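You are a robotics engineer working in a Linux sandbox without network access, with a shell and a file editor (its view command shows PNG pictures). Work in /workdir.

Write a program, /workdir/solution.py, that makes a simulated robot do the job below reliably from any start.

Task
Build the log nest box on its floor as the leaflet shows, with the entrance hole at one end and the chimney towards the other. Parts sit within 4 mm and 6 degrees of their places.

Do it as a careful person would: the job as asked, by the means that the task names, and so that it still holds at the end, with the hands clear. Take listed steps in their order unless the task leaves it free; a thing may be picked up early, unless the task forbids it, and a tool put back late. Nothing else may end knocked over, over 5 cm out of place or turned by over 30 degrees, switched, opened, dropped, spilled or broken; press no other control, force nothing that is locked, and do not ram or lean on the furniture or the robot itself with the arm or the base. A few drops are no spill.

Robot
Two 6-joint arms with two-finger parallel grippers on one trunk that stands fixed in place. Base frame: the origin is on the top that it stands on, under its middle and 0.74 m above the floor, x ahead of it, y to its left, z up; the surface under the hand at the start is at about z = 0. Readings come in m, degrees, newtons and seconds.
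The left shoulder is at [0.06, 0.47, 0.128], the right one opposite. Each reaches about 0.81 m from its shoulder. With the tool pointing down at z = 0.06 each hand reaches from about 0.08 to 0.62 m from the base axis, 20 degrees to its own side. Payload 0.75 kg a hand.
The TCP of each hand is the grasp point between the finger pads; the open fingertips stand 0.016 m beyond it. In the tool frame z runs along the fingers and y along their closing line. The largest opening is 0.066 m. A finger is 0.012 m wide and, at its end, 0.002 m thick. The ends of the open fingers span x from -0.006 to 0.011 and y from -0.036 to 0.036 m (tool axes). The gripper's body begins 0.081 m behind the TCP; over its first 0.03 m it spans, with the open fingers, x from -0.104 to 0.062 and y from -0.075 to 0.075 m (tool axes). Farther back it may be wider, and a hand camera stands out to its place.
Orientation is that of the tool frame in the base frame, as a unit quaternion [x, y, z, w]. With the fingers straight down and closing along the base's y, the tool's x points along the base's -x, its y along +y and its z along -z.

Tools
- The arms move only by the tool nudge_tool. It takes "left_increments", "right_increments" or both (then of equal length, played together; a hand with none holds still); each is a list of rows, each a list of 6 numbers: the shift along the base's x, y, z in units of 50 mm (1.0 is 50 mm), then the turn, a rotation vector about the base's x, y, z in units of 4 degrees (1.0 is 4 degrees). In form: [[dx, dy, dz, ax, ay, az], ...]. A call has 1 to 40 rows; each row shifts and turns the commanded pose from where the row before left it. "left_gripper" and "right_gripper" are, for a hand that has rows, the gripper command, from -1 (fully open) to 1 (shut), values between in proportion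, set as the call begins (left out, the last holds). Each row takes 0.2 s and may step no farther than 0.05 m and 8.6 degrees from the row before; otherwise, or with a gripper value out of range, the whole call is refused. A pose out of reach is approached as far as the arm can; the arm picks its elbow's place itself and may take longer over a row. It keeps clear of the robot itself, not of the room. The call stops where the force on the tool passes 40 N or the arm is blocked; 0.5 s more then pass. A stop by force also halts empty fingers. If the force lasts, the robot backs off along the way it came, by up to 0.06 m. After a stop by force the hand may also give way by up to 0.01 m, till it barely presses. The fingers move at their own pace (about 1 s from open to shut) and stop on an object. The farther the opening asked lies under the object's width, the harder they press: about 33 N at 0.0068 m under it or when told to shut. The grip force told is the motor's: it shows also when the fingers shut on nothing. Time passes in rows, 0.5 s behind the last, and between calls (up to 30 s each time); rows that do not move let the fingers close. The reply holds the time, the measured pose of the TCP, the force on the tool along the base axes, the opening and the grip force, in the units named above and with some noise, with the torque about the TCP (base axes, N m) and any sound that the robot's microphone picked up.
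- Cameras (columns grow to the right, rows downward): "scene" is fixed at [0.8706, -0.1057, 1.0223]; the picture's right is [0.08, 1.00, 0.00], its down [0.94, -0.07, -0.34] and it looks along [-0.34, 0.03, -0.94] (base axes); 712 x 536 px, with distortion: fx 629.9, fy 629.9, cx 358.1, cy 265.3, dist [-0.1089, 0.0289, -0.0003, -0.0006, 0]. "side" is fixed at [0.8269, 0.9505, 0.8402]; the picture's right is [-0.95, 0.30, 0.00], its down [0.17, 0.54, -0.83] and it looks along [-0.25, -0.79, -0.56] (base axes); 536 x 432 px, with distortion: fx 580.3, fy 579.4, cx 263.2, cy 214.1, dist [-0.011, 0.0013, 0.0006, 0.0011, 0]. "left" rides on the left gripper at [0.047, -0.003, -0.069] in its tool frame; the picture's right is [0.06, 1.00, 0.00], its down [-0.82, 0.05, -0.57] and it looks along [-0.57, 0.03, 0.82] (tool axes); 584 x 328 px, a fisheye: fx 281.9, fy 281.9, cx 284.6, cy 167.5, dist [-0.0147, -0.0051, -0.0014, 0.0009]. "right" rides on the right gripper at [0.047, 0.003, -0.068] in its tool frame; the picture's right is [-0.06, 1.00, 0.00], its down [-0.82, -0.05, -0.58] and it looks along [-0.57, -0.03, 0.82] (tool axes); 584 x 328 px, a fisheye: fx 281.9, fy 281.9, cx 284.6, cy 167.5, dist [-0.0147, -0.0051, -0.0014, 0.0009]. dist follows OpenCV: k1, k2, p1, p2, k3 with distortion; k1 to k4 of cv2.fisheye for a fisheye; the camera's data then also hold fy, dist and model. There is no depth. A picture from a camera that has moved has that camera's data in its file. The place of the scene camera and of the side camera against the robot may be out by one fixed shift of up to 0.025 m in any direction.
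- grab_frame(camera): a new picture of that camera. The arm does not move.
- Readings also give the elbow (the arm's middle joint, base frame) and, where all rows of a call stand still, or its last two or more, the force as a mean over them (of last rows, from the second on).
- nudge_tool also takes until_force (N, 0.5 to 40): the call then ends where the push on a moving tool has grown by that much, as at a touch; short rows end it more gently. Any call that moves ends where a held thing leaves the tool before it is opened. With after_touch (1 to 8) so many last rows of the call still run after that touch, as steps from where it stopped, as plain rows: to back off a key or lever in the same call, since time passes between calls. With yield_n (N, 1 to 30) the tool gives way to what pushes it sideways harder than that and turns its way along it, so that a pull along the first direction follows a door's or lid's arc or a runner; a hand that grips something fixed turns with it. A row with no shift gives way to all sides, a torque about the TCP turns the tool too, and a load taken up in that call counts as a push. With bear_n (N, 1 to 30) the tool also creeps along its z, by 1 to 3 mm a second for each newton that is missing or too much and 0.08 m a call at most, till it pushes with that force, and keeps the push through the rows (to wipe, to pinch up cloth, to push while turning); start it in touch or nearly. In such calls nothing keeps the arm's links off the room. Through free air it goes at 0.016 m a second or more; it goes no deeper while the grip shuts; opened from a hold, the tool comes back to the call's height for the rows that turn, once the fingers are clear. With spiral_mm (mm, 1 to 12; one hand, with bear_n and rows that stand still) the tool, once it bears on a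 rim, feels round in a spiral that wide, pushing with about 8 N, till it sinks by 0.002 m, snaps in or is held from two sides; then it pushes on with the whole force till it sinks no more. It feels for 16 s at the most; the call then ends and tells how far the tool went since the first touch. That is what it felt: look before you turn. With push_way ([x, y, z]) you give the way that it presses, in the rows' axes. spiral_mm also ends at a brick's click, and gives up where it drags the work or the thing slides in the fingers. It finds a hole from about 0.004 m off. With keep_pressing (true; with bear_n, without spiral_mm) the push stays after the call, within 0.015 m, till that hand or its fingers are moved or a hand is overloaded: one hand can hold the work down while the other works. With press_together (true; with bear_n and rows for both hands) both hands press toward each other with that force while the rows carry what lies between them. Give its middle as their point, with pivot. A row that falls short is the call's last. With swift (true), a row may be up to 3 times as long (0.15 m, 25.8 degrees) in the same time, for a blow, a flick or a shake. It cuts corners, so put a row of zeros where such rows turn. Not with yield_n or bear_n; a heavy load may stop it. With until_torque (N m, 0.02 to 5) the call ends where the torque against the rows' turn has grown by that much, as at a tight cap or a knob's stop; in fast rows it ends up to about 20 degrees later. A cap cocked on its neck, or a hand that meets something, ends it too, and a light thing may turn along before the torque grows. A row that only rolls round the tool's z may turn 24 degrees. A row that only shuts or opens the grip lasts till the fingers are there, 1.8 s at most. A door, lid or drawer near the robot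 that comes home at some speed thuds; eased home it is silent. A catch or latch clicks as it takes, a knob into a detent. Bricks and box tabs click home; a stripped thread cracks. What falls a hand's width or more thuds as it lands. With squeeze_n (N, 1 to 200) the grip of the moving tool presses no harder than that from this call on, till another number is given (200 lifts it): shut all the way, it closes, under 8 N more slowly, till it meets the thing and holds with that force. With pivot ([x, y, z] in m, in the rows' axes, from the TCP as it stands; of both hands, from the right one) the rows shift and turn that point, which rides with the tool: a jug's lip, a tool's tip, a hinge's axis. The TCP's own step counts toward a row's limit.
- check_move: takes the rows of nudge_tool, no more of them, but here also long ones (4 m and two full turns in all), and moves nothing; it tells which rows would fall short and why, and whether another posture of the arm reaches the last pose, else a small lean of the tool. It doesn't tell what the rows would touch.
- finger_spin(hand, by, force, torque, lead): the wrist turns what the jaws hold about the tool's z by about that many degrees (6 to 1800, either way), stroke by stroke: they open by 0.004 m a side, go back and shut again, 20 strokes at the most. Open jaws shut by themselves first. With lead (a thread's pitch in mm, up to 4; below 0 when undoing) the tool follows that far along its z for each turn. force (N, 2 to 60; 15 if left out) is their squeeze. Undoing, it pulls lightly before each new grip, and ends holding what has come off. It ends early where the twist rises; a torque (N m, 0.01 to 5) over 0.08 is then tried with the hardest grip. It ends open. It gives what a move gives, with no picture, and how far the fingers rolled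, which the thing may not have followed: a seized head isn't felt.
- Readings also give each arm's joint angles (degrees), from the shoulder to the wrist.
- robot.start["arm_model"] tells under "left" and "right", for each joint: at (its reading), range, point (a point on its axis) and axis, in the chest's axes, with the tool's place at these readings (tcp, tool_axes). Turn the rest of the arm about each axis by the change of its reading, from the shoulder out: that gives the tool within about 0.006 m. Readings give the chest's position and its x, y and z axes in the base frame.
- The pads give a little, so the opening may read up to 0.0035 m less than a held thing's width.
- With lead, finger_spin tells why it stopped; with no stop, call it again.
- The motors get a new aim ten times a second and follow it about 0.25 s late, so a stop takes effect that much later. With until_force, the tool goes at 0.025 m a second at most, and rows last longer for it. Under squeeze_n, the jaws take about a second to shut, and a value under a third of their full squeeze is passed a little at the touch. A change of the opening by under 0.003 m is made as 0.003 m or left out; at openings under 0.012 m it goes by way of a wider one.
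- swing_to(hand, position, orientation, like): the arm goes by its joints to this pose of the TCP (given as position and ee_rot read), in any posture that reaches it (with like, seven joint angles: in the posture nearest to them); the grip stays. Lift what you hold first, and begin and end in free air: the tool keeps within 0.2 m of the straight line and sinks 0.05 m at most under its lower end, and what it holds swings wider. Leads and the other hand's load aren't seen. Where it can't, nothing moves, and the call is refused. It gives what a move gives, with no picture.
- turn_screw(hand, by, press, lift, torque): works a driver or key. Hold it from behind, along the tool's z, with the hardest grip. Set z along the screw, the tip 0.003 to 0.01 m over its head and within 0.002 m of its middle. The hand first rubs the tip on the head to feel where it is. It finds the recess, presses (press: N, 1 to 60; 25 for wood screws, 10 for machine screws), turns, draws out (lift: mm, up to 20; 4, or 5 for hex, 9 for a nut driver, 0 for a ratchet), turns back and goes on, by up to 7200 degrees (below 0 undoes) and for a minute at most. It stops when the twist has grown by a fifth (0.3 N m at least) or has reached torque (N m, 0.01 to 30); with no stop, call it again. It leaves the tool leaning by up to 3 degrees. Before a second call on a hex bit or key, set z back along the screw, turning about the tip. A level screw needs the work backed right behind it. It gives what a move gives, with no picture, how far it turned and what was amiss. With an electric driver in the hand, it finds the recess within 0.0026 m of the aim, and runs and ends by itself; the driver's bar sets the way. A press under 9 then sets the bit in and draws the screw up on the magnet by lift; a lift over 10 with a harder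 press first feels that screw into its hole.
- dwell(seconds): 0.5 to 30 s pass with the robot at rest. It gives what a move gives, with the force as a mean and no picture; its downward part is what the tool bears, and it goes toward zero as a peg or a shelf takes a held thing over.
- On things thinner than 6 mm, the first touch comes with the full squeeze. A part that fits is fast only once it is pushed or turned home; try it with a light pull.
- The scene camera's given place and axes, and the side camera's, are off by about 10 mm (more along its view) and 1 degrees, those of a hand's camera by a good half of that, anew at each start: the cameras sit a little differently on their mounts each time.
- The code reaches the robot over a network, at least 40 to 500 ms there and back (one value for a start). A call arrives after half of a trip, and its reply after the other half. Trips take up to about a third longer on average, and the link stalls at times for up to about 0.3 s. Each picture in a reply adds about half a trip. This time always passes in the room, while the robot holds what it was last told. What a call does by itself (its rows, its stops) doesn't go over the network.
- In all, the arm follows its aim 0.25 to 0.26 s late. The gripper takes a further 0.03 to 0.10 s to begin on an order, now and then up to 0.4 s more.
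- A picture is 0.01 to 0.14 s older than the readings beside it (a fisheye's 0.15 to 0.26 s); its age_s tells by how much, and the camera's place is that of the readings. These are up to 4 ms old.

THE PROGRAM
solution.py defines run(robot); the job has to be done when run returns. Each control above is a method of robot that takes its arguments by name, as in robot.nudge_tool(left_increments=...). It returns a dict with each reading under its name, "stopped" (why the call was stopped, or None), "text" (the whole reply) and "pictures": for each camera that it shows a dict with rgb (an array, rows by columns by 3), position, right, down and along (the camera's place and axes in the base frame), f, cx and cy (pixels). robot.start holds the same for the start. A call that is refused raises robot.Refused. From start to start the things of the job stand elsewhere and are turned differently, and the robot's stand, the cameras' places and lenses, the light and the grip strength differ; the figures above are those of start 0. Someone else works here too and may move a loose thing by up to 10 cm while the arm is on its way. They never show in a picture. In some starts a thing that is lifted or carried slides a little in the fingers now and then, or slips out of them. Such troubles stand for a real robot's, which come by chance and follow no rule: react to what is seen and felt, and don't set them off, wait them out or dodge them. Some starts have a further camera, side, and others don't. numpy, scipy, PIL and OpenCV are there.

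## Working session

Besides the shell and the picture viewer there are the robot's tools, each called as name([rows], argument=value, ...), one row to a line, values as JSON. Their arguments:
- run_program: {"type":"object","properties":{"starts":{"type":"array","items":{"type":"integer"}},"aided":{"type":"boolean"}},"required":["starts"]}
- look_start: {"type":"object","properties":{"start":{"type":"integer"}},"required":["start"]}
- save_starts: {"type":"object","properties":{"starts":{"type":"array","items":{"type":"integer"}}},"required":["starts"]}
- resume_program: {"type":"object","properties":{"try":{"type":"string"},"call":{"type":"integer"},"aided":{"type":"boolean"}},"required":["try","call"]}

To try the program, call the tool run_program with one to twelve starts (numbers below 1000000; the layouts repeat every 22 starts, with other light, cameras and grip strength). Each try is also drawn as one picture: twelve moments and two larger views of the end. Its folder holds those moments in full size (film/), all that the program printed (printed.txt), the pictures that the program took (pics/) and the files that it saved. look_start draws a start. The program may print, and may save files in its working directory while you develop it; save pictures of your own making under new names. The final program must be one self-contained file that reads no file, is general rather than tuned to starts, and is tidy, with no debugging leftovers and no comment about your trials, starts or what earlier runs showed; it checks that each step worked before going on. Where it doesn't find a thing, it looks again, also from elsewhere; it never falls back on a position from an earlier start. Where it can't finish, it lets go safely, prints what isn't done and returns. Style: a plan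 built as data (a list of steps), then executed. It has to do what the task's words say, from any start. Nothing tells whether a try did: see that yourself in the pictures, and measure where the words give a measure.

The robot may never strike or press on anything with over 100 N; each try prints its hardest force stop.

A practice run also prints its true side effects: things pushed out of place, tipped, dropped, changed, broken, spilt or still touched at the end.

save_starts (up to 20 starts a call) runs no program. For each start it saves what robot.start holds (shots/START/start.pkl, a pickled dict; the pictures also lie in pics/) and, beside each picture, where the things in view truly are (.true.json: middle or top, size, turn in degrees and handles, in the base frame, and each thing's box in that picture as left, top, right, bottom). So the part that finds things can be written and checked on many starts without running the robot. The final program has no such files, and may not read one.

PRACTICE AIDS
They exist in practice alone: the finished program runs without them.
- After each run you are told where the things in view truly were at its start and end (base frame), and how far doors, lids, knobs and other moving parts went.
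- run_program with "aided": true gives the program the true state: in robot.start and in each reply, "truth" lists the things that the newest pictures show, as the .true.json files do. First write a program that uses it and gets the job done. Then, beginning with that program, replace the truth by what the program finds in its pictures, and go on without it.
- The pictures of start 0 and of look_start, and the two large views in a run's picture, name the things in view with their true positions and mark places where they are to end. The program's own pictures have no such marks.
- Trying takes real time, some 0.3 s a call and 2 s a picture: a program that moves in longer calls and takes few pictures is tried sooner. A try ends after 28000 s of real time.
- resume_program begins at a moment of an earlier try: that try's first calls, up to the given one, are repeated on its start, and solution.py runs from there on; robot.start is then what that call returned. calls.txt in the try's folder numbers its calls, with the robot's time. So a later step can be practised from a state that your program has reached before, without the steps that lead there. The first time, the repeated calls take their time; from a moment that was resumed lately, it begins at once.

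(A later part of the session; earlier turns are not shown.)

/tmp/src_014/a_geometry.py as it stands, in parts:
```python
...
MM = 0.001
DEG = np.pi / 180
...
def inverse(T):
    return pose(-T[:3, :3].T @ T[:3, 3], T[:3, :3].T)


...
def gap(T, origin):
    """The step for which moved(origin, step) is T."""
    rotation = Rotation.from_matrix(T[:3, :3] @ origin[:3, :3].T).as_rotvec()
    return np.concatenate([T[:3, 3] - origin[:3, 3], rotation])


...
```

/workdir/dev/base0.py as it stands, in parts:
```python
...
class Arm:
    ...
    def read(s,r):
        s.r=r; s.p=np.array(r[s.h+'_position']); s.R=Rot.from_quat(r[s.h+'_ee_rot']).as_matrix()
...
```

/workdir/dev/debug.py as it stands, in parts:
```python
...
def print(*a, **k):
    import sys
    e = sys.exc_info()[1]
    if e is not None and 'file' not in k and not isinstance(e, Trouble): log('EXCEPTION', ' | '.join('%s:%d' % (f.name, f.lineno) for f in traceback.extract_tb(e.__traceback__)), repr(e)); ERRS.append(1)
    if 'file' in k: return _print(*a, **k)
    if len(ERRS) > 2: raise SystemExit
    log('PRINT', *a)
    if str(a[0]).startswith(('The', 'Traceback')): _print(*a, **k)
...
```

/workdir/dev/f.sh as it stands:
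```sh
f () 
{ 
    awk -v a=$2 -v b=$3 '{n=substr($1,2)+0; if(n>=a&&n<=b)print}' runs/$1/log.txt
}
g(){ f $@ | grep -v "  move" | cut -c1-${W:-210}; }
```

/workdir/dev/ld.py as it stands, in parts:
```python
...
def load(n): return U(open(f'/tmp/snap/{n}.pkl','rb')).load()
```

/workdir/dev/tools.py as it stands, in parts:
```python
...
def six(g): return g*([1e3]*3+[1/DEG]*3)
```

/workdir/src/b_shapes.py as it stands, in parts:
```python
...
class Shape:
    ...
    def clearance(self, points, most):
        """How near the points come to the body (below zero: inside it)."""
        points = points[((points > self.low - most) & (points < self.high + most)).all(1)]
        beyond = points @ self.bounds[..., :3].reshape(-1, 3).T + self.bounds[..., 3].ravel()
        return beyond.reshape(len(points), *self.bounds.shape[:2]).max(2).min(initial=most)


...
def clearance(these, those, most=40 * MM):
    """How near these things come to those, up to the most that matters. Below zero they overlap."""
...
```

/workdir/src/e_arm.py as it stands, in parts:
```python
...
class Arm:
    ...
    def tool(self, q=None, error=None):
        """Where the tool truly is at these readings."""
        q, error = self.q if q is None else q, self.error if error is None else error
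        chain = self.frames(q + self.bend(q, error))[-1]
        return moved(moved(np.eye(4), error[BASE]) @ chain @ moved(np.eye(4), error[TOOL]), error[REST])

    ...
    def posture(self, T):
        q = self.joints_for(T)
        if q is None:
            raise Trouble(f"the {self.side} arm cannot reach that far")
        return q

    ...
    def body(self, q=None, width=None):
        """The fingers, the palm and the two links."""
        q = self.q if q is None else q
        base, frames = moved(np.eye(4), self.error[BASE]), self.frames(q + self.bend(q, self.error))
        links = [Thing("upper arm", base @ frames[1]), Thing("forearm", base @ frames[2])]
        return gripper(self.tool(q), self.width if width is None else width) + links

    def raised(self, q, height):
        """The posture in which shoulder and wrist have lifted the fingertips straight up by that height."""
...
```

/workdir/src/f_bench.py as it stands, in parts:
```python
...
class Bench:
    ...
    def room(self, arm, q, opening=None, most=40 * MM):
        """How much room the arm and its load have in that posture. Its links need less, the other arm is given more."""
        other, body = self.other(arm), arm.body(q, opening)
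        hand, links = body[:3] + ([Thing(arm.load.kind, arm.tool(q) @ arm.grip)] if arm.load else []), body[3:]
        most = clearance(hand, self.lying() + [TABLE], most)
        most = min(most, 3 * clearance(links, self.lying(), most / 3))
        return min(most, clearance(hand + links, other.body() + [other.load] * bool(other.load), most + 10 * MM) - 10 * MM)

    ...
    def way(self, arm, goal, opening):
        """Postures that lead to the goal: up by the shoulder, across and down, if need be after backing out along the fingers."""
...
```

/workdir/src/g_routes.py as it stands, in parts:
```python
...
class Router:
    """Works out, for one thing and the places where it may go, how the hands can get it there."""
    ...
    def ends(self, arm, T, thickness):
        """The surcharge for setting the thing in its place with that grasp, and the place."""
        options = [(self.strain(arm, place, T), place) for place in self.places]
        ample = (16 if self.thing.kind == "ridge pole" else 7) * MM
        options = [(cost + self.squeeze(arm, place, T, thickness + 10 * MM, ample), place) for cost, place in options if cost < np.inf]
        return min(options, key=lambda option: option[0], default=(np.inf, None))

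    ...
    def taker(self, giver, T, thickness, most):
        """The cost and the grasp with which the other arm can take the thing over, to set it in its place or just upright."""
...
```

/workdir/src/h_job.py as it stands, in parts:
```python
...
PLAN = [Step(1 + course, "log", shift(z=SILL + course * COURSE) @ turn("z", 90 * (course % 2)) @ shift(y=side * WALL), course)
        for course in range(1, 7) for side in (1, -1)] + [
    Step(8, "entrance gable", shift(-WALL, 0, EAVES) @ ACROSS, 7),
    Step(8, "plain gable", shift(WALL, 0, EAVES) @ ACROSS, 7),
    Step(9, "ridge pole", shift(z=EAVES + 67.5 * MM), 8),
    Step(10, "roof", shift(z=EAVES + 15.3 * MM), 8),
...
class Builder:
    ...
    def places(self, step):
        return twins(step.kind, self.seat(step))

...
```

```bash
cd /workdir; cat src/h_job.py
```

```text
# ---------------------------------------------------------------- the plan, as the leaflet shows it

@dataclass(eq=False)
class Step:
    """One part, its pose on the floor (x along the sills, towards the chimney) and the stage that it rests on."""
    stage: int
    kind: str
    place: np.ndarray
    on: int


SILL, COURSE, WALL = 18 * MM, 12 * MM, 56 * MM
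EAVES = SILL + 6 * COURSE
ACROSS = turn("z", 90)

FOUNDATION = Step(1, "floor", np.eye(4), 0)
PLAN = [Step(1 + course, "log", shift(z=SILL + course * COURSE) @ turn("z", 90 * (course % 2)) @ shift(y=side * WALL), course)
        for course in range(1, 7) for side in (1, -1)] + [
    Step(8, "entrance gable", shift(-WALL, 0, EAVES) @ ACROSS, 7),
    Step(8, "plain gable", shift(WALL, 0, EAVES) @ ACROSS, 7),
    Step(9, "ridge pole", shift(z=EAVES + 67.5 * MM), 8),
    Step(10, "roof", shift(z=EAVES + 15.3 * MM), 8),
    Step(11, "chimney", shift(40.2 * MM, 0, EAVES + 126.6 * MM), 10),
]

# Where a part meets the parts below.
JOINTS = np.array([(-WALL, 0, 0), (WALL, 0, 0)])

# How high over its seat a part waits, and at what height it is sure to have engaged (mm). On a rim it is rubbed round.
DESCENTS = {"log": (13, 0), "plain gable": (14, 0), "entrance gable": (14, 0), "ridge pole": (22, 9), "roof": (22, 0), "chimney": (24, 11)}
RUB = [shift()] + [shift(*turn("z", degrees)[:2, 0] * radius * MM) for radius, step in ((1.7, 60), (3.1, 36)) for degrees in range(0, 360, step)]

MOST_SETBACKS = 12


def misfit(thing, seat):
    """How far a part is off its seat at each of its two joints: along, across and upwards."""
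    joints = JOINTS * (0.2 if thing.kind == "chimney" else 1)
    return apply(inverse(seat) @ nearest_twin(thing, seat), joints) - joints


def underside(thing, T):
    return T[:3, 3] + (0, 0, thing.shape.low[2])


def squared(grip, grasp):
    """A thing's pose in the tool's frame once the pads have turned it parallel to themselves and centred it."""
    spot, normal = apply(grip @ grasp.squared, PINCH), (grip @ grasp.squared)[:3, 1]
    turned = moved(pose(spot), [0, 0, 0, *np.cross(normal, (0, 1, 0))]) @ pose(-spot) @ grip
    return shift(y=-spot[1]) @ turned


# ---------------------------------------------------------------- carrying it out

class Builder:
    def __init__(self, robot):
        self.bench = Bench(robot)
        self.done, self.tries = {}, collections.Counter()

    def prepare(self):
        """Finds everything, and settles which way round the box is built: with its chimney towards the arm that will fetch that."""
        bench = self.bench
        bench.survey()
        floor = bench.the("floor")
        shoulder = bench.nearest_first((bench.the("chimney") or floor).middle)[0].shoulder
        floor.T = max(twins("floor", floor.T), key=lambda T: T[:3, 0] @ (shoulder - floor.middle))
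        bench.built[floor] = None
        self.done[FOUNDATION] = floor

    def seat(self, step):
        """Where the part belongs on the parts below it as they truly lie, drawn a little towards its place on the floor."""
        floor, pull, joints = self.bench.the("floor"), 0.4 * MM, []
        for joint in apply(step.place, JOINTS):
            below = min((old for old in self.done if old.stage == step.on), key=lambda old: np.linalg.norm(old.place[:3, 3] - joint))
            actual = apply(nearest_twin(self.done[below], floor.T @ below.place) @ inverse(below.place), joint)
            joints.append(actual + np.clip(apply(floor.T, joint) - actual, -pull, pull))
        T = floor.T @ step.place
        return moved(pose(np.mean(joints, axis=0), T[:3, :3]), [0, 0, 0, *np.cross(T[:3, 0], unit(joints[1] - joints[0]))])

    def places(self, step):
        return twins(step.kind, self.seat(step))

    def sits(self, step, thing):
        """Whether the right part is down in its seat."""
        seat = self.seat(step)
        off = misfit(thing, seat)
        return (thing.kind == step.kind and np.linalg.norm(off[:, :2].mean(0)) < (3 + 0.2 * self.tries[step]) * MM
                and np.abs(off[:, 2]).max() < 3.5 * MM and distance(nearest_twin(thing, seat), seat)[1] < 5)

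    def offset(self, step, thing):
        """How far a part stands beside its place on the floor, in that place's axes, and the place."""
        place = min(twins(step.kind, self.bench.the("floor").T @ step.place), key=lambda T: distance(T, thing.T)[1])
        return misfit(thing, place)[:, :2].mean(0), place

    def level(self, step, thing):
        """Takes a seated part to lie level at the height of its place."""
        floor = self.bench.the("floor")
        on_floor = levelled(inverse(floor.T) @ nearest_twin(thing, floor.T @ step.place))
        thing.T = floor.T @ shift(z=step.place[2, 3] - on_floor[2, 3]) @ on_floor

    # -- handling one part

    def watch(self, arm, q, subjects):
        """Sends the other hand to where its camera best shows the load in that posture, the subjects below it and the floor."""
        bench, watcher, floor = self.bench, self.bench.other(arm), self.bench.the("floor")
        load = Thing(arm.load.kind, arm.tool(q) @ arm.grip)
        things = bench.lying() + [load]
        working = [part for height in (0, 70 * MM) for part in arm.body(arm.raised(q, height))] + [load]
        view = copy.copy(bench.close_up)
        view.riding, view.screens = gripper(inverse(watcher.mount), FULL_WIDTH)[:2], arm.body(q)
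        prior = np.linalg.inv(spread(3, 2))

        def blur(posture):
            if clearance(watcher.body(posture, FULL_WIDTH), working, 50 * MM) < 49 * MM:
                return np.inf
            view.T = watcher.tool(posture) @ watcher.mount
            line = view.outline(things, 8, list(dict.fromkeys([load, floor, *subjects])))
            J = np.hstack([line.pull, np.cross(line.point - load.T[:3, 3], line.pull)])
            parts = (J[np.isin(line.owner, [things.index(thing) for thing in group])] for group in ([load], subjects, [floor]))
            doubt = sum(share * np.linalg.inv(part.T @ part + prior) for share, part in zip((1, 1, 0.5), parts))
            return np.sqrt(np.diag(doubt) @ SEATING ** -2) + 0.1 * watcher.strain(posture)

        options = [posture for point in (load.middle, (load.middle + floor.middle) / 2)
                   for posture in bench.viewpoints(watcher, point, (0.17, 0.23, 0.3, 0.38), (15, 30, 45), 30 * MM)]
        best = min(options, key=blur, default=None)
        if best is None or blur(best) == np.inf:
            bench.park(watcher)
            return []
        if blur(watcher.q) > 1.15 * blur(best):
            if bench.apart(watcher, best) < 35 * MM:
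                bench.travel(arm, arm.raised(q, 60 * MM))
            bench.travel(watcher, best, FULL_WIDTH)
        return [watcher]

    def take(self, arm, thing, grasp, opening):
        """Grips a thing, be it lying or held by the other hand."""
        bench, giver = self.bench, self.bench.holder(thing)
        eyes = [arm] + [giver] * bool(giver)
        bench.travel(arm, arm.raised(arm.posture(thing.T @ grasp.T), 55 * MM), opening)
        if abs(arm.width - opening) > 4 * MM:
            arm.set_opening(opening)
        start = thing.T
        for _ in range(5):
            poor = bench.look(*eyes)[thing].poor
            if poor and thing.T is start and thing in bench.loose():
                bench.lose(thing)
            if poor or np.greater(distance(thing.T, start), (15 * MM, 20)).any():
                raise Trouble(f"the {thing.kind} is not where it was")
            T = thing.T @ grasp.T
            if not giver and Router(bench, thing).squeeze(arm, thing.T, grasp.T, opening) == np.inf:
                raise Trouble(f"the way to the {thing.kind} is no longer free")
            if arm.poise(T, apply(T, PINCH), TAKING, 26 * MM) < 5 * MM:
                break
        for _ in range(3):
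            if abs(arm.tool()[2, 3] - T[2, 3]) > 1.5 * MM:
                arm.descend(T, apply(T, PINCH), TAKING, 0.3)
        if arm.tool()[2, 3] - T[2, 3] > 4 * MM:
            raise Trouble(f"the fingers met something on their way to the {thing.kind}")
        arm.set_opening(0)
        if not -5 * MM < arm.width - grasp.thickness < 7 * MM:
            arm.set_opening(opening)
            raise Trouble(f"the fingers missed the {thing.kind}")
        if giver:
            giver.set_opening(min(giver.thickness + 20 * MM, FULL_WIDTH))
            giver.load = None
        arm.load, arm.grip, arm.thickness = thing, inverse(arm.tool()) @ thing.T, grasp.thickness
        if arm.width < grasp.thickness:
            arm.grip = squared(arm.grip, grasp)
        bench.unbuild(thing)
        if giver:
            giver.move(giver.withdrawn(55 * MM), pace=0.5)
            bench.park(giver, False)
        else:
            arm.move(arm.raised(arm.q, 50 * MM), pace=0.5)
        self.check_load(arm)

    def check_load(self, arm, *watchers):
        if arm.has_lost_load() or self.bench.look(arm, *watchers)[arm.load].poor:
            raise Trouble(f"the {arm.load.kind} is no longer held as it was")

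    def let_go(self, arm):
        """Opens the hand and lifts it clear."""
        arm.load.doubt = JUST_LET_GO
        arm.load = None
        arm.set_opening(min(arm.thickness + 10 * MM, FULL_WIDTH))
        arm.move(arm.withdrawn(55 * MM), pace=0.5)

    def lower(self, arm, T, tolerance=SEATING, bearing=False):
        """Lowers the load until its underside bears lightly at that pose."""
        arm.descend(shift(z=-1.5 * MM) @ T @ inverse(arm.grip), underside(arm.load, T), tolerance, 0.15, bearing)

    def rub(self, arm, T):
        """Rubs the load round on a rim until it sinks towards that pose. Tells how far aside it did, or None."""
        rim = arm.load.T[2, 3]
        for aside in RUB:
            self.lower(arm, aside @ T, RUBBING, True)
            if arm.load.T[2, 3] < rim - 2.7 * MM or arm.has_lost_load():
                return aside
        return None

    def bring_down(self, arm, place, engaged, watchers):
        """Lowers the load to where it engages, and from there into its seat. Tells whether it is seen to be down."""
        def is_down(T, tolerance):
            self.check_load(arm, *watchers)
            return misfit(arm.load, T)[:, 2].max() < tolerance * MM

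        goal = shift(z=engaged) @ place
        self.lower(arm, goal)
        if not is_down(goal, 3.5):
            aside = self.rub(arm, goal)
            if aside is None or not is_down(goal, 3.5):
                return False
        if engaged:
            self.lower(arm, shift(*(arm.load.T - place)[:2, 3]) @ place, bearing=True)
        return not engaged or is_down(place, 6.5)

    def centre(self, arm, step, watchers):
        """Pushes a seated load, within the play of the joints below it, towards its place on the floor."""
        for attempt in range(3):
            off, place = self.offset(step, arm.load)
            if np.linalg.norm(off) < 1.2 * MM or step.kind == "chimney":
                break
            self.lower(arm, place @ shift(*np.clip(-0.5 * attempt * off, -2 * MM, 2 * MM), 1 * MM * np.sign(place[2, 2])), RUBBING, True)
            self.check_load(arm, *watchers)

    def set_in(self, arm, step, place):
        """Sets the arm's load in its seat, and lets go once it is seen to be down."""
        bench, thing = self.bench, arm.load
        hover, engaged = np.array(DESCENTS[thing.kind]) * MM
        q = arm.posture(place @ inverse(arm.grip))
        below = [part for old, part in self.done.items() if old.stage >= step.on - 1 or step.kind == "roof"]
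        watchers = self.watch(arm, arm.raised(q, hover), below)
        bench.travel(arm, arm.raised(q, hover + 25 * MM), make_room=not watchers)
        for _ in range(4):
            for _ in range(5):
                self.check_load(arm, *watchers)
                place = min(self.places(step), key=lambda T: distance(T, thing.T)[1])
                if arm.poise(place @ inverse(arm.grip), underside(thing, place), SEATING, hover) < 3 * MM:
                    break
            if thing.kind != step.kind:
                raise Trouble("this is the other gable")
            if self.bring_down(arm, place, engaged, watchers):
                self.centre(arm, step, watchers)
                bench.built[thing] = next(part for old, part in self.done.items() if old.stage == step.on)
                self.done[step] = thing
                self.let_go(arm)
                bench.look(arm, *watchers)
                if np.linalg.norm(self.offset(step, thing)[0]) > 2.6 * MM and self.tries[step] < 3 and step.kind != "chimney":
                    del self.done[step]
                return
            arm.move(arm.raised(arm.q, hover), pace=0.3)
        raise Trouble(f"the {thing.kind} does not go down into its place")

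    def put_down(self, arm, away_from=None, places=()):
        """Lays the arm's load on a free spot of the board."""
        bench = self.bench
        at = Router(bench, arm.load, places).spot(arm, away_from)
        if at is None:
            raise Trouble(f"there is no room to put the {arm.load.kind} down")
        bench.travel(arm, arm.raised(arm.posture(at @ inverse(arm.grip)), 55 * MM))
        bench.look(arm)
        if distance(arm.load.T, at)[1] > 12:
            dangling = replace(arm.load)
            lay(dangling, bench.the("board"))
            at = dangling.T
        at = shift(z=max(0, 1.5 * MM - bench.headroom(at @ inverse(arm.grip), arm.thickness))) @ at
        arm.poise(at @ inverse(arm.grip), at[:3, 3], TAKING, 12 * MM)
        self.lower(arm, at)
        self.let_go(arm)
        bench.look(arm)

    def pick(self, router, choice):
        (arm, grasp), thing = choice, router.thing
        self.bench.failures.append((thing, arm, thing.T @ grasp.T))
        self.take(arm, thing, grasp, router.opening(arm, grasp)[1])
        self.bench.failures.pop()
        return arm

    def clear_away(self, thing):
        router = Router(self.bench, thing)
        choice = router.any_grasp()
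        if choice is None:
            raise Trouble(f"the {thing.kind} is in the way and cannot be taken")
        origin = thing.middle
        self.put_down(self.pick(router, choice), origin)

    # -- one step of the plan

    def fetch(self, step, parts):
        """Takes up one of the parts, or else clears away a thing that hinders. Tells which arm holds the part."""
        bench, places = self.bench, self.places(step)
        routers = [Router(bench, thing, places) for thing in parts]
        if routers[0].place_is_open():
            for routes in (Router.direct, Router.relay), (Router.any_grasp,):
                for router, route in itertools.product(routers, routes):
                    choice = route(router)
                    if choice:
                        return self.pick(router, choice)
        for thing in parts:
            near = sorted(bench.loose(), key=lambda other: min(clearance([other], [Thing(thing.kind, T)], 0.2) for T in (thing.T, places[0])))
            for other in near[:6]:
                router = Router(bench, thing, places, other)
                if other is not thing and router.place_is_open() and router.any_grasp() and Router(bench, other).any_grasp():
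                    return self.clear_away(other)
        raise Trouble(f"no {step.kind} can be brought to its place")

    def deliver(self, step, arm):
        """Gets a held part into its seat: at once, by way of the other hand, or else puts it down to take it anew."""
        bench = self.bench
        for _ in range(3):
            router, taker = Router(bench, arm.load, self.places(step)), bench.other(arm)
            cost, place = router.ends(arm, inverse(arm.grip), arm.thickness)
            grasp = None if cost < 6 else router.taker(arm, inverse(arm.grip), arm.thickness, min(cost, 12))[1]
            at = grasp and router.meeting(arm, grasp)
            if at is None:
                break
            bench.travel(arm, arm.posture(at @ inverse(arm.grip)))
            self.check_load(arm)
            self.take(taker, arm.load, grasp, grasp.thickness + 24 * MM)
            arm = taker
        if cost < 12:
            self.set_in(arm, step, place)
        else:
            self.put_down(arm, places=self.places(step))

    def strays(self):
        """The things on the box that have no business there, uppermost first."""
        bench, floor = self.bench, self.bench.the("floor")
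        over_floor = [thing for thing in bench.loose()
                      if (np.abs(apply(inverse(floor.T) @ thing.T, thing.shape.skin)[:, :2]).max(1) < 88 * MM).any()]
        return sorted(over_floor, key=lambda thing: -thing.middle[2]) + [thing for thing in bench.built if thing not in self.done.values()][::-1]

    def carry_out(self, step):
        """Makes one move towards the step. Parts nearest to the box go first, while its walls are low."""
        bench, strays = self.bench, self.strays()
        arm = next((arm for arm in bench.arms if arm.load), None)
        if arm and (strays or arm.load.kind != step.kind):
            return self.put_down(arm)
        if len(strays) > 1 or strays and strays[0].kind != step.kind:
            return self.clear_away(strays[0])
        if not arm:
            parts = strays or [thing for thing in bench.loose() if thing.kind == step.kind]
            if not parts:
                return bench.hunt()
            arm = self.fetch(step, sorted(parts, key=lambda thing: np.linalg.norm(thing.middle - bench.the("floor").middle)))
        if arm:
            self.deliver(step, arm)

    # -- the whole job

    def review(self):
        """Looks over the bench, and strikes off each top part that is not in its seat. Tells which steps are left."""
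        bench, top = self.bench, max(step.stage for step in self.done)
        bench.covered = {thing for step, thing in self.done.items() if FOUNDATION.stage < step.stage < top}
        bench.glance()
        bench.inspect()
        if any(bench.missing.values()) and not bench.hunted:
            bench.hunt()
        for step, thing in list(self.done.items())[1:]:
            if thing in bench.built and (step.stage < top or self.sits(step, thing)):
                self.level(step, thing)
            else:
                del self.done[step]
        return self.review() if max(step.stage for step in self.done) < top else [step for step in PLAN if step not in self.done]

    def recover(self):
        """After a mishap: notes what was dropped, and gets the hands clear of the work."""
        bench = self.bench
        for arm in sorted(bench.arms, key=lambda arm: arm.load is not None):
            if arm.has_lost_load():
                bench.lose(arm.load)
                arm.load = None
            if not arm.load and arm.width < 32 * MM:
                arm.set_opening(max(arm.width + 10 * MM, 25 * MM))
            if bench.room(arm, arm.q) < 20 * MM:
                arm.move(arm.raised(arm.q, 50 * MM) if arm.load else arm.withdrawn(55 * MM), pace=0.4)
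        for arm in bench.arms:
            if not arm.load:
                bench.park(arm, False)
        for arm in bench.arms:
            if arm.load and bench.look(arm)[arm.load].poor:
                self.put_down(arm)

    def build(self):
        """Works through the plan until it is done or one step has failed too often. Tells which steps are left."""
        left, troubled = list(PLAN), False
        while left and self.tries[left[0]] < MOST_SETBACKS:
            step = None
            try:
                if troubled:
                    self.recover()
                if not self.done:
                    self.prepare()
                left, troubled = self.review(), False
                for step in left[:1]:
                    self.tries[step] += 1
                    self.carry_out(step)
            except Exception as trouble:
                print(f"Stage {left[0].stage}: {trouble}.")
                self.tries[left[0]] += step is None
                troubled = True
        return left

    def finish(self):
        """Lays down whatever is still held, and takes both hands clear of the work."""
        for attempt in range(3):
            try:
                if attempt:
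                    self.recover()
                for arm in self.bench.arms:
                    if arm.load:
                        self.put_down(arm)
                for arm in self.bench.arms:
                    self.bench.park(arm)
                return
            except Exception as trouble:
                print(f"While clearing up: {trouble}.")


def run(robot):
    builder = Builder(robot)
    left = builder.build()
    builder.finish()
    for step in left:
        print(f"Not done: the {step.kind} of stage {step.stage}.")
    if not left:
        worst = max(np.linalg.norm(builder.offset(step, thing)[0]) for step, thing in builder.done.items())
        print(f"The nest box is built. No part is seen more than {worst / MM:.1f} mm beside its place.")
```

```bash
cd /workdir; . dev/f.sh; W=260 f 017_start6 118 150; cat dev/ld.py; cat dev/debug.py | head -120
```

```text
[118 214s]   move r 1 [ 0.   2.7  0.   0.3 -0.3  0. ] err [-0.03  0.49 -0.41 -0.25  0.1   0.02]
[119 214s] evidence entrance gable {'gable': 1.64, 'roof': 2.48} 
[119 214s] look  r 292/331 d[ 0.1  0.4  0.  -0.1 -0.  -0.1] floor 16/19 0.2s
[120 216s]   move r 1 [ 0.  -0.4  0.  -0.   0.5  0.1] err [ 0.04 -0.2  -0.17 -0.22  0.3   0.14]
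[121 216s] evidence entrance gable {'gable': 1.69, 'roof': 2.48} 
[121 216s] look  r 291/325 d[-0.  -0.1 -0.3 -0.  -0.   0. ] floor 20/22 0.2s
[122 218s]   move r 2 [ 0.   2.6  0.   0.4 -1.5 -0.6] err [-0.07 -0.2   0.41 -0.1   0.15  0.13]
[123 220s]   opening r 0.0 -> 24.8
[124 222s]   move r 1 [ 0.  -4.5  0.  -0.5  2.2  1.2] err [ 0.08  0.29 -0.66 -0.19  0.62  0.24]
[125 222s] evidence entrance gable {'gable': 1.7, 'roof': 2.48} 
[125 222s] look  r 209/228 d[-0.6 -0.  -0.4 -0.   0.1  0.2] load 147/152 g[-0.6 -1.   0.7 -0.6 -0.5  0.3] floor 21/31 0.2s
[125 222s] > park left 
[126 228s]   move l 1 [ 99.4 -25.4  -7.5  -5.4  65.9   3.7] err [ 0.27  0.07  0.29 -0.15 -0.3   0.36]
[127 232s]   move r 2 [ 43.1 -25.9  22.6 -49.9  13.7  87.9] err [-0.24 -0.1  -0.08  0.23 -0.04 -0.37]
[128 232s] evidence roof {'gable': 1.7, 'roof': 2.55} 
[128 232s] evidence entrance gable {'gable': 1.77, 'roof': 2.55} 
[128 232s] look  r 243/279 d[-0.6  0.3 -0.4  0.1 -0.2  0.4] load 128/134 g[ 0.  -0.   0.1  0.1  0.1 -0.1] floor 0/0 0.2s
[128 232s] > take left log  
[129 241s] STOPPED stopped in row 34 (left hand): the force on the tool passed its limit at 41 N (the readings are from after the stop) (hand on the other arm); the commanded pose is now the measured one time: 240.7
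[129 241s] TROUBLE the left arm was stopped: stopped in row 34 (left hand): the force on the tool passed its limit at 41 N (the readings are from after the stop) (hand on the other arm); the commanded pose is now the measured one
[129 241s] PRINT Stage 3: the left arm was stopped: stopped in row 34 (left hand): the force on the tool passed its limit at 41 N (the readings are from after the stop) (hand on the other arm); the commanded pose is now the measured one.
[129 241s] > recover
[130 243s]   move l 1 [ 0.  -5.1  0.  -1.9 -5.6 -2.6] err [-0.25 -0.72 -1.    0.09 -0.   -0.21]
[131 245s]   move r 1 [ 0.  -4.6  0.  -0.6 -2.1 -2. ] err [-3.6   1.74  3.14  0.83  2.43 -0.25]
[131 245s] > park left 
[132 252s]   move l 3 [ 78.3 -15.9  21.6  43.6  19.6  99.5] err [ 1.33  0.69 -2.43 -1.15  2.54  1.95]
[133 252s] look  r 272/297 d[ 0.  -0.4 -0.4 -0.1 -0.  -0.1] load 129/135 g[-0.1 -0.  -0.1 -0.3 -0.1  0.2] floor 0/0 0.2s
[134 252s] glance scene
[134 252s] === STEP 3 log [  0. -56.  42.]
[135 254s]   move r 1 [ 3.8  3.4 -3.8 -0.4  0.4  2.5] err [-3.51  2.73  1.82  0.66  2.17 -0.36]
[136 254s] evidence entrance gable {'gable': 1.78, 'roof': 2.55} 
[136 254s] look  r 305/331 d[ 0.6  0.4  0.8 -0.   0.  -0.1] load 114/124 g[ 0.1  0.   0.2  0.1  0.1 -0.1] floor 8/8 MOVED roof [-0.6 -3.   0.   0.  -0.   0.8] 0.2s
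[136 254s] > take left log  
[137 263s] STOPPED stopped in row 35 (left hand): the force on the tool passed its limit at 40 N (the readings are from after the stop) (hand on the other arm); the commanded pose is now the measured one time: 263.4
[137 263s] TROUBLE the left arm was stopped: stopped in row 35 (left hand): the force on the tool passed its limit at 40 N (the readings are from after the stop) (hand on the other arm); the commanded pose is now the measured one
[137 263s] PRINT Stage 3: the left arm was stopped: stopped in row 35 (left hand): the force on the tool passed its limit at 40 N (the readings are from after the stop) (hand on the other arm); the commanded pose is now the measured one.
[137 263s] > recover
[138 266s]   move l 1 [ 0.  -5.2  0.  -1.7 -4.2 -3.3] err [-0.09 -0.83 -0.31 -0.16 -0.25 -0.27]
[139 267s]   move r 1 [ 0.  -4.9  0.  -0.3 -1.2 -2.3] err [-6.03  5.23  3.51  1.4   3.46 -0.05]
[139 267s] > park left 
[140 272s]   move l 1 [ 76.6 -27.3  26.2  52.4  17.   90.1] err [ 0.48  1.   -2.35 -0.67  1.56  1.26]
[142 272s] evidence entrance gable {'gable': 2.02, 'roof': 2.55} 
[142 272s] look  +S r 383/416 d[-0.2  0.2  0.2  0.   0.1 -0.1] load 74/77 g[ 0.  -0.  -0.1  0.3  0.1 -0.1] floor 58/67 0.6s
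[143 272s] glance scene
[143 272s] === STEP 3 log [  0. -56.  42.]
[144 275s]   move r 1 [ 9.3 -3.4 -4.4 -1.5 -5.3  2.7] err [-5.79  3.35  4.35  1.88  3.86 -0.52]
[146 275s] evidence entrance gable {'gable': 2.06, 'roof': 2.55} 
[146 275s] look  +S r 374/417 d[-0.  -0.2 -0.8 -0.2  0.1 -0.1] load 100/104 g[-0.1 -0.  -0.  -0.  -0.1  0. ] floor 38/41 0.5s
[146 275s] > take left log  
[147 285s] STOPPED stopped in row 36 (left hand): the force on the tool passed its limit at 40 N (the readings are from after the stop) (hand on the other arm); the commanded pose is now the measured one time: 285.3
[147 285s] TROUBLE the left arm was stopped: stopped in row 36 (left hand): the force on the tool passed its limit at 40 N (the readings are from after the stop) (hand on the other arm); the commanded pose is now the measured one
[147 285s] PRINT Stage 3: the left arm was stopped: stopped in row 36 (left hand): the force on the tool passed its limit at 40 N (the readings are from after the stop) (hand on the other arm); the commanded pose is now the measured one.
[147 285s] > recover
[148 288s]   move l 1 [ 0.  -5.2  0.  -1.2 -3.4 -3.7] err [-0.08 -0.43 -1.57 -0.05  0.01 -0.58]
[149 290s] PRINT Stage 3: the right arm did not get where it was sent.
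[149 290s] > recover
[150 292s]   move r 1 [ 0.  -5.6  0.   0.1  0.7 -2.6] err [ 0.76 -1.24 -2.09 -0.56  0.31 -0.08]
[150 292s] > park left 
import sys,types,pickle,glob,time
m=types.ModuleType('solution'); sys.modules['solution']=m
exec(compile(''.join(open(f).read() for f in sorted(glob.glob('/workdir/src/*.py')))+open('/workdir/dev/tools.py').read(),'solution.py','exec'),m.__dict__)
globals().update({k:v for k,v in m.__dict__.items() if not k.startswith('__')})
np.set_printoptions(linewidth=220, suppress=True, precision=1)
class U(pickle.Unpickler):
    def persistent_load(s,p): return None
def load(n): return U(open(f'/tmp/snap/{n}.pkl','rb')).load()


# ================================================================ development only
import pickle, time, traceback, os
np.set_printoptions(linewidth=220, suppress=True, precision=1)
TRUTH = {}
class Spy:
    def __init__(s, robot):
        s.robot, s.start, s.Refused, s.n, s.tape, s.t = robot, robot.start, robot.Refused, 0, [], 0
        s.truth = robot.start.get('truth')
    def __getattr__(s, name):
        def call(**k):
            r = getattr(s.robot, name)(**k); s.n += 1; s.t = r.get('time', s.t)
            if r.get('truth'): s.truth = r['truth']
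            q = {a: b for a, b in r.items() if a != 'text'}
            if q.get('pictures'): q['pictures'] = {c: {**p, 'rgb': None} for c, p in q['pictures'].items()}
            s.tape.append((name, k, q))
            if r.get('stopped'): log('STOPPED', r['stopped'], r['text'][:300])
            return r
        return call
SPY = None
def log(*a):
    with open('log.txt', 'a') as f: print('[%d %.0fs]' % (SPY.n, SPY.t), *a, file=f)
_adjust = Bench.adjust
def adjust(self, views, above=None):
    pred = {a: v.T for a, v in views.items()}; grips = {a: a.grip for a in views if a.load}; old = {t: t.T for t in self.things}
    t = time.process_time(); sup = _adjust(self, views, above)
    s = ' +S' if above else ''
    for a, v in views.items():
        s += ' %s %d/%d d%s' % (a.side[0], sup[v].found, sup[v].expected, six(gap(v.T @ inverse(a.mount), pred[a] @ inverse(a.mount))))
        if a in grips: s += ' load %d/%d g%s' % (sup[a.load].found, sup[a.load].expected, six(gap(a.grip, grips[a])))
    if self.the('floor'): s += ' floor %d/%d' % (sup[self.the('floor')].found, sup[self.the('floor')].expected)
    for th in self.things:
        if sup[th].poor: s += ' POOR %s %d/%d w%.2f' % (th.kind, sup[th].found, sup[th].expected, sup[th].weakest)
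        elif not self.holder(th) and distance(th.T, old[th])[0] > .003: s += ' MOVED %s %s' % (th.kind, six(gap(th.T, old[th])))
    log('look', s, '%.1fs' % (time.process_time() - t))
    os.makedirs('ov', exist_ok=True); k = len(os.listdir('ov'))
    cv2.imwrite('ov/%04d_%02d.jpg' % (SPY.n, k % 100), np.hstack([overlay(v, self.things, 1.)[::-1, ::-1] for v in views.values()]))
    return sup
Bench.adjust = adjust
_move = Arm.move
def move(self, *goals, **k):
    q0 = self.q; _move(self, *goals, **k)
    log('  move', self.side[0], len(goals), np.array2string((goals[-1] - q0) / DEG, precision=1), 'err', np.array2string((self.q - goals[-1]) / DEG, precision=2))
Arm.move = move
def traced(cls, name):
    f = getattr(cls, name, None)
    if f is None: return
    def g(self, *a, **k):
        log('>', name, *[getattr(x, 'side', None) or getattr(x, 'kind', None) or (x if isinstance(x, str) else '') for x in a]); return f(self, *a, **k)
    setattr(cls, name, g)
for n in 'lose calibrate park peer hunt'.split(): traced(Bench, n)
_glance = Bench.glance
def glance(self, camera='scene'):
    old = {t: t.T for t in self.things}; _glance(self, camera)
    os.makedirs('ov', exist_ok=True); cv2.imwrite('ov/%04d_g.jpg' % SPY.n, overlay(self.overview, self.things, 1.))
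    log('glance', camera, *['%s %s %s' % ('NEW' if t not in old else 'RELOCATED', t.kind, t.T[:3, 3] * 1e3) for t in self.things if t not in old or t.T is not old[t]], *['MISSING %s' % k for k in self.missing if self.missing[k]])
Bench.glance = glance
def report(bench, only=None):
    if not SPY.truth: return
    tr = truth_things(SPY.truth); f = bench.the('floor'); tf = [t for t in tr if t.kind == 'floor']
    if not tf: return
    F = min((tf[0].T, tf[0].T @ turn('z', 180)), key=lambda T: distance(T, f.T)[1])
    for t in tr:
        c = [x for x in bench.things if x.kind[-3:] == t.kind[-3:]]
        if not c: continue
        rel = inverse(F) @ t.T
        if np.abs(rel[:2, 3]).max() > .075: continue
        x = min(c, key=lambda x: np.linalg.norm((inverse(f.T) @ x.T - rel)[:3, 3])); e = inverse(f.T) @ x.T
        if only in (None, x): log('   truth', t.kind, rel[:3, 3] * 1e3, t.raw['tilt'], 'est err', six(min((gap(e @ turn('z', a), rel) for a in (0, 180)), key=lambda g: abs(g[5]))))
for n in 'take set_in put_down let_go watch clear_away recover centre'.split(): traced(Builder, n)
_misfit = misfit
def misfit(thing, seat):
    m = _misfit(thing, seat)
    if thing not in BUILDER.done.values() or np.abs(m).max() > .002: log('misfit', thing.kind, m.mean(0) * 1e3, 'dz %.1f' % ((m[0, 2] - m[1, 2]) * 1e3))
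    return m
_init = Builder.__init__
def init(self, robot):
    global BUILDER
    BUILDER = self; _init(self, robot)
Builder.__init__ = init
_open = Arm.set_opening
def set_opening(self, opening, **k):
    _open(self, opening, **k); log('  opening', self.side[0], '%.1f -> %.1f' % (opening * 1e3, self.width * 1e3))
Arm.set_opening = set_opening
_lower = Builder.lower
def lower(self, arm, T, *r, **k):
    if r: return _lower(self, arm, T, *r)
    offs = lambda: np.array2string(((apply(arm.load.T, JOINTS) - apply(T, JOINTS)) @ T[:3, :3] * 1e3).ravel(), precision=1)
    a = offs(); _lower(self, arm, T, **k); log('LOWER', arm.load.kind, a, '->', offs())
Builder.lower = lower
_rub = Builder.rub
def rub(self, arm, T):
    n = SPY.n; z = arm.load.T[2, 3]; r = _rub(self, arm, T); log('RUB', arm.load.kind, SPY.n - n, None if r is None else r[:2, 3] * 1e3, 'sank %.1f' % ((z - arm.load.T[2, 3]) * 1e3)); return r
Builder.rub = rub
_carry = Builder.carry_out
def carry_out(self, step):
    log('=== STEP', step.stage, step.kind, step.place[:3, 3] * 1e3); t = time.process_time()
    try: _carry(self, step)
    except Trouble as e: log('TROUBLE', e); raise
    log('=== END', step in self.done, 'cpu %.0f' % (time.process_time() - t))
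    if SPY.truth and step in self.done:
        SPY.grab_frame(camera='scene'); report(self.bench, self.done[step])
    pickle.dump((SPY.start, SPY.tape), open('tape.pkl', 'wb'))
Builder.carry_out = carry_out
_print, ERRS = print, []
def print(*a, **k):
    import sys
    e = sys.exc_info()[1]
    if e is not None and 'file' not in k and not isinstance(e, Trouble): log('EXCEPTION', ' | '.join('%s:%d' % (f.name, f.lineno) for f in traceback.extract_tb(e.__traceback__)), repr(e)); ERRS.append(1)
    if 'file' in k: return _print(*a, **k)
    if len(ERRS) > 2: raise SystemExit
    log('PRINT', *a)
    if str(a[0]).startswith(('The', 'Traceback')): _print(*a, **k)
_examine = Bench.examine
def examine(self, thing):
    T = thing.T; r = _examine(self, thing); log('examine', thing.kind, r, six(gap(thing.T, T)), 'at', thing.middle * 1e3, 'zz', thing.T[2, :3] * 10); return r
Bench.examine = examine
_tell = Bench.tell_apart
def tell_apart(self, thing, views):
```

```bash
cd /workdir; export OMP_NUM_THREADS=1; cat src/b_shapes.py | sed -n 1,196p | grep -n -i -A14 "def gripper\|def clearance\|palm\|forearm\|upper arm" | head -120
```

```text
95:    def clearance(self, points, most):
96-        """How near the points come to the body (below zero: inside it)."""
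97-        points = points[((points > self.low - most) & (points < self.high + most)).all(1)]
98-        beyond = points @ self.bounds[..., :3].reshape(-1, 3).T + self.bounds[..., 3].ravel()
99-        return beyond.reshape(len(points), *self.bounds.shape[:2]).max(2).min(initial=most)
100-
101-
102-def make_shapes():
103-    section, end = octagon(10.8, 10.7, 2.9), octagon(10.1, 10.0, 2.5)
104-    log = [(RED, np.vstack([prism(section, 0, -43, 43), prism(end, 0, -44, 44)]))] + paired([
105-        (RED, block(43, 68, -10.8, 10.8, -6.3, 6.3)),
106-        (WHITE, np.vstack([prism(section, 0, 68, 82.3), prism(end, 0, 83)]))], 0)
107-    sills = paired([(colour, corners + (0, 56, 18)) for colour, corners in log], 1)
108-    gable = [(RED, block(-44, 44, -10.8, 10.8, 0, 5.5)), (RED, block(-9.2, 9.2, -10.8, 10.8, 5.5, 59.5))] + paired([
109-        (RED, prism([(9.2, 5.5), (83, 5.5), (83, 23.7), (9.2, 76.6)], 1, -10.8, 10.8)),
--
128:        "palm": [(HIDDEN, corners) for corners in (
129-            block(-26, 26, -77, 77, -105, -71), block(42, 64, -12, 12, -92, -72),
130-            block(-106, -58, -23, 23, -140, -92), prism(circle(0, 0, 36), 2, -235, -105))],
131-        "table": [(ANY, block(-200, 900, -1000, 1000, -50, 0))],
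132-        "base": [(HIDDEN, prism(circle(0, 0, 105), 2, -128, -100)), (HIDDEN, prism(circle(0, 0, 75), 2, -100, 30))],
133:        "upper arm": [(HIDDEN, np.vstack([block(-22, 22, -25, 25, -20, 0), block(-80, 22, -25, 25, 285, 325)])),
134-                      (HIDDEN, block(-50, 25, -48, 48, 270, 330))],
135:        "forearm": [(HIDDEN, block(-22, 22, -28, 28, 0, 320)), (HIDDEN, block(-30, 30, -40, 40, 160, 320))],
136-    }.items()}
137-
138-
139-SHAPES = make_shapes()
140-
141-
142-@dataclass(eq=False)
143-class Thing:
144-    kind: str
145-    T: np.ndarray
146-    doubt: np.ndarray = None
147-
148-    @property
149-    def shape(self):
--
171:def gripper(T, width):
172:    return [Thing("finger", T @ shift(y=width / 2)), Thing("other finger", T @ shift(y=-width / 2)), Thing("palm", T)]
173-
174-
175-def cast(things, origin, rays):
176-    """Depth, colour and number of the thing that each ray meets first. The table has the number -1."""
177-    with np.errstate(divide="ignore"):
178-        depth = np.where(rays[:, 2] < 0, -origin[2] / rays[:, 2], np.inf)
179-    colour, owner = np.full(len(rays), ANY), np.full(len(rays), -1)
180-    for number, thing in enumerate(things):
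181-        R = thing.T[:3, :3]
182-        near, way, tint = thing.shape.cast((origin - thing.T[:3, 3]) @ R, rays @ R)
183-        first = way < depth[near]
184-        depth[near[first]], colour[near[first]], owner[near[first]] = way[first], tint[first], number
185-    return depth, colour, owner
186-
--
188:def clearance(these, those, most=40 * MM):
189-    """How near these things come to those, up to the most that matters. Below zero they overlap."""
190-    boxes = [[apply(thing.T, thing.shape.corners) for thing in group] for group in (these, those)]
191-    for (a, box), (b, other) in itertools.product(zip(these, boxes[0]), zip(those, boxes[1])):
192-        if most > 0 and (box.max(0) + most > other.min(0)).all() and (other.max(0) + most > box.min(0)).all():
193-            T = inverse(b.T) @ a.T
194-            most = b.shape.clearance(apply(T, a.shape.skin), most)
195-            most = a.shape.clearance(apply(inverse(T), b.shape.skin), most)
196-    return most
```

```bash
cd /workdir; export OMP_NUM_THREADS=1; cat > /tmp/t1.py <<'E'
exec(open('/workdir/dev/ld.py').read())
B=load('017_start6_128'); b=B.bench; L,R=b.arms
print(L.q/DEG,R.q/DEG,R.load and R.load.kind)
st,tape=pickle.load(open('runs/017_start6/tape.pkl','rb'))
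n,k,q=tape[128]; print(n,len(k['left_increments']),q['left_joint angles'],q['right_joint angles'],q['left_position'],q['right_position'], q['left_contact_force'])
print(tape[127][2]['right_position'],tape[127][2]['right_joint angles'])
step=[s for s in PLAN if s not in B.done][0]
router=Router(b,R.load,B.places(step))
print('ends',router.ends(R,inverse(R.grip),R.thickness)[0], six(gap(inverse(R.grip),np.eye(4))), inverse(R.grip))
c,g=router.taker(R,inverse(R.grip),R.thickness,12); print(c,g.T)
goal=L.raised(L.posture(R.load.T@g.T),55*MM)
op=g.thickness+24*MM
print('goal',goal/DEG,b.room(L,goal,op)/MM)
w=b.way(L,goal,op)
prev=L.q
for q in w:
    print('->',q/DEG,L.tool(q)[:3,3]*1e3)
    for x in np.linspace(prev,q,12): print('   ',round(b.room(L,x,66*MM,.1)/MM,1),end='')
    print(); prev=q
qs=L.zeros+L.signs*np.delete(tape[128][2]['left_joint angles'],2)*DEG
print('stop',qs/DEG,b.room(L,qs,op,.1)/MM)
for a in L.body(qs,op):
    print(a.kind,[ (o.kind,round(clearance([a],[o],.2)/MM)) for o in R.body()+[R.load]])
E
python3 /tmp/t1.py
```

```text
[40.3 -4.  86.  -0.1 88.   0.4] [ 73.4  38.   52.8 -34.2  66.7  13.9] log
nudge_tool 34 [38.0, 6.4, 0.0, 76.3, 41.8, 74.4, 96.7] [69.5, 28.7, 0.0, 67.1, -33.6, 69.1, 13.8] [0.3448, 0.0845, 0.3216] [0.3493, 0.0091, 0.1706] [5.1, -2.9, 1.6]Traceback (most recent call last):
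  File "/tmp/t1.py", line 6, in <module>
    print(tape[127][2]['right_position'],tape[127][2]['right_joint angles'])
          ~~~~~~~~~~~~^^^^^^^^^^^^^^^^^^
KeyError: 'right_position'
```

```bash
cd /workdir; export OMP_NUM_THREADS=1; sed -i 's/tape\[127\]/tape[126]/g' /tmp/t1.py; python3 /tmp/t1.py
```

```text
[40.3 -4.  86.  -0.1 88.   0.4] [ 73.4  38.   52.8 -34.2  66.7  13.9] log
nudge_tool 34 [38.0, 6.4, 0.0, 76.3, 41.8, 74.4, 96.7] [69.5, 28.7, 0.0, 67.1, -33.6, 69.1, 13.8] [0.3448, 0.0845, 0.3216] [0.3493, 0.0091, 0.1706] [5.1, -2.9, 1.6]
[0.3205, 0.0423, 0.2126] [73.4, 26.7, 0.0, 64.0, -34.2, 66.7, 13.8]
ends inf [-20.3   5.6  12.8  -8.4 147.8 -31. ] [[-0.9 -0.   0.5 -0. ]
 [-0.2  0.9 -0.3  0. ]
 [-0.4 -0.4 -0.8  0. ]
 [ 0.   0.   0.   1. ]]
2.076792093655651 [[-0.8  0.  -0.6  0. ]
 [ 0.   1.   0.   0. ]
 [ 0.6  0.  -0.8  0. ]
 [ 0.   0.   0.   1. ]]
goal [-40.3  23.1  67.7 -39.2  74.3 -96.2] 3.923966945155644
-> [ 40.3 -23.   83.   -0.1  88.    0.4] [256.  634.9 388.8]
    100.0    100.0    100.0    100.0    100.0    100.0    100.0    100.0    100.0    100.0    100.0    100.0
-> [-40.3  -5.9  67.7 -39.2  74.3 -96.2] [249.1 163.7 470.2]
    100.0    100.0    100.0    100.0    100.0    100.0    100.0    100.0    100.0    100.0    97.7    64.5
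-> [-40.3  23.1  67.7 -39.2  74.3 -96.2] [341.7  83.2 258.9]
    64.5    49.9    37.6    25.2    13.0    0.7    -11.4    -15.8    -12.2    -5.0    -4.3    3.9
stop [-38.   17.6  65.1 -41.8  74.3 -96.7] -3.0610673853604853
finger [('finger', 58), ('other finger', 56), ('palm', 7), ('upper arm', 200), ('forearm', 99), ('log', 85)]
other finger [('finger', 80), ('other finger', 56), ('palm', 44), ('upper arm', 200), ('forearm', 101), ('log', 85)]
palm [('finger', 128), ('other finger', 128), ('palm', 49), ('upper arm', 200), ('forearm', 100), ('log', 107)]
upper arm [('finger', 200), ('other finger', 200), ('palm', 200), ('upper arm', 200), ('forearm', 200), ('log', 200)]
forearm [('finger', 169), ('other finger', 157), ('palm', 109), ('upper arm', 200), ('forearm', 200), ('log', 200)]
```

```bash
cd /workdir; . dev/f.sh; for s in 6 14 42 500001; do echo == $s; grep -n "cannot reach" runs/017_start$s/log.txt | cut -c1-100 | head -4; done; n=$(grep -m1 "cannot reach" runs/017_start42/log.txt | sed 's/\[\([0-9]*\) .*/\1/'); W=220 f 017_start42 $((n-14)) $((n+14))
```

```text
== 6
733:[635 936s] TROUBLE the right arm cannot reach that far
734:[635 936s] PRINT Stage 10: the right arm cannot reach that far.
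== 14
805:[679 1184s] TROUBLE the right arm cannot reach that far
806:[679 1184s] PRINT Stage 10: the right arm cannot reach that far.
== 42
768:[693 1050s] TROUBLE the right arm cannot reach that far
769:[693 1050s] PRINT Stage 10: the right arm cannot reach that far.
== 500001
832:[704 1153s] TROUBLE the right arm cannot reach that far
833:[704 1153s] PRINT Stage 10: the right arm cannot reach that far.
[681 1024s] look  +S r 281/327 d[ 0.  -0.1 -0.4 -0.3  0.  -0. ] l 346/409 d[-0.1 -0.2  0.2  0.  -0.   0. ] floor 29/44 2.0s
[681 1024s] === END True cpu 29
[682 1024s]    truth ridge pole [ -1.   1. 157.] 0 est err [ 1.1 -0.4 -0.   4.1  0.4  0.4]
[683 1024s] glance scene
[683 1024s] === STEP 10 roof [  0.    0.  105.3]
[683 1024s] > take left roof  
[684 1033s]   move l 1 [  5.1  20.5 -33.7  54.5  53.3  63.8] err [ 0.1  -0.19  0.26 -0.15  0.01 -0.18]
[685 1033s] look  l 335/356 d[ 0.3 -0.5 -0.   0.  -0.1  0.2] floor 9/9 0.2s
[686 1035s]   move l 1 [ 0.   3.8  0.   0.3 -0.3  1.8] err [ 0.07  0.08 -0.24 -0.04  0.09 -0.28]
[687 1035s] look  l 324/330 d[-0.3 -0.1 -0.1 -0.   0.  -0.1] floor 2/2 0.1s
[688 1038s]   move l 2 [ 0.   3.3  0.   0.  -0.5  0.5] err [ 0.   -0.23  0.31 -0.01 -0.21  0.2 ]
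[689 1039s]   opening l 0.0 -> 27.6
[690 1041s]   move l 1 [ 0.  -6.3  0.  -0.1  0.8 -0.9] err [-0.05  0.01 -0.36 -0.07  0.14 -0.07]
[691 1041s] look  l 226/230 d[-0.1 -0.2  0.1 -0.   0.   0. ] load 169/169 g[ 0.   0.5  1.  -0.3 -0.3 -0.1] floor 8/9 0.2s
[692 1050s]   move l 3 [ -21.2  -20.9   -0.8   -8.3  -22.7 -113.2] err [ 0.36  0.1  -0.21  0.21 -0.05 -0.3 ]
[693 1050s] look  l 273/308 d[-0.1 -0.5 -0.3  0.  -0.   0.1] load 205/222 g[38.1 -0.9  4.5  0.8 27.6 -0.6] floor 0/0 0.3s
[693 1050s] > take right roof  
[693 1050s] TROUBLE the right arm cannot reach that far
[693 1050s] PRINT Stage 10: the right arm cannot reach that far.
[693 1050s] > recover
[694 1052s]   opening r 35.9 -> 35.8
[695 1054s]   move r 1 [ 0.  -5.2  0.  -0.3 -3.1 -1.1] err [ 0.15  0.46 -0.77 -0.07  0.52 -0.43]
[696 1056s]   move l 1 [ 0.  -4.7  0.  -0.2 -5.1 -1.3] err [-0.34  0.1   0.65  0.2  -0.09 -0.07]
[696 1056s] > park right 
[698 1066s]   move r 3 [-92.8 -31.8  35.1  13.5  15.3 132.9] err [ 0.09 -0.01 -0.59 -0.05  0.21  0.63]
[699 1066s] look  l 320/341 d[ 0.9 -0.2 -2.3 -0.  -0.4  0.1] load 239/244 g[20.9  0.1 -5.4 -0.1 15.7 -0.1] floor 0/0 MOVED leaflet [-3.8  1.5  0.   0.  -0.   0.1] 0.4s
[700 1066s] glance scene
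[700 1066s] === STEP 10 roof [  0.    0.  105.3]
[700 1066s] > put_down left
[700 1066s] TROUBLE there is no room to put the roof down
[700 1066s] PRINT Stage 10: there is no room to put the roof down.
[700 1066s] > recover
[700 1066s] > park right 
[701 1066s] look  l 318/347 d[-0.3  0.2 -0.6  0.1 -0.   0.1] load 241/246 g[ 0. -0. -0.  0.  0.  0.] floor 0/0 0.4s
[702 1066s] glance scene
[702 1066s] === STEP 10 roof [  0.    0.  105.3]
[702 1066s] > put_down left
[702 1066s] TROUBLE there is no room to put the roof down
[702 1066s] PRINT Stage 10: there is no room to put the roof down.
[702 1066s] > recover
[702 1066s] > park right 
[703 1066s] look  l 314/348 d[-0.4  0.4 -0.5  0.1 -0.   0. ] load 241/246 g[-0. -0. -0.  0. -0.  0.] floor 0/0 0.4s
[704 1066s] glance scene
[704 1066s] === STEP 10 roof [  0.    0.  105.3]
[704 1066s] > put_down left
[704 1066s] TROUBLE there is no room to put the roof down
[704 1066s] PRINT Stage 10: there is no room to put the roof down.
[704 1066s] > recover
[704 1066s] > park right 
[705 1066s] look  l 313/347 d[-0.1  0.2 -0.4  0.  -0.   0. ] load 241/246 g[-0.  0.  0. -0. -0. -0.] floor 0/0 0.4s
[706 1066s] glance scene
[706 1066s] === STEP 10 roof [  0.    0.  105.3]
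[706 1066s] > put_down left
[706 1066s] TROUBLE there is no room to put the roof down
[706 1066s] PRINT Stage 10: there is no room to put the roof down.
[706 1066s] > recover
[706 1066s] > park right 
[707 1066s] look  l 315/347 d[-0.1  0.1 -0.4 -0.  -0.   0. ] load 241/246 g[-0. -0. -0.  0. -0.  0.] floor 0/0 0.4s
```

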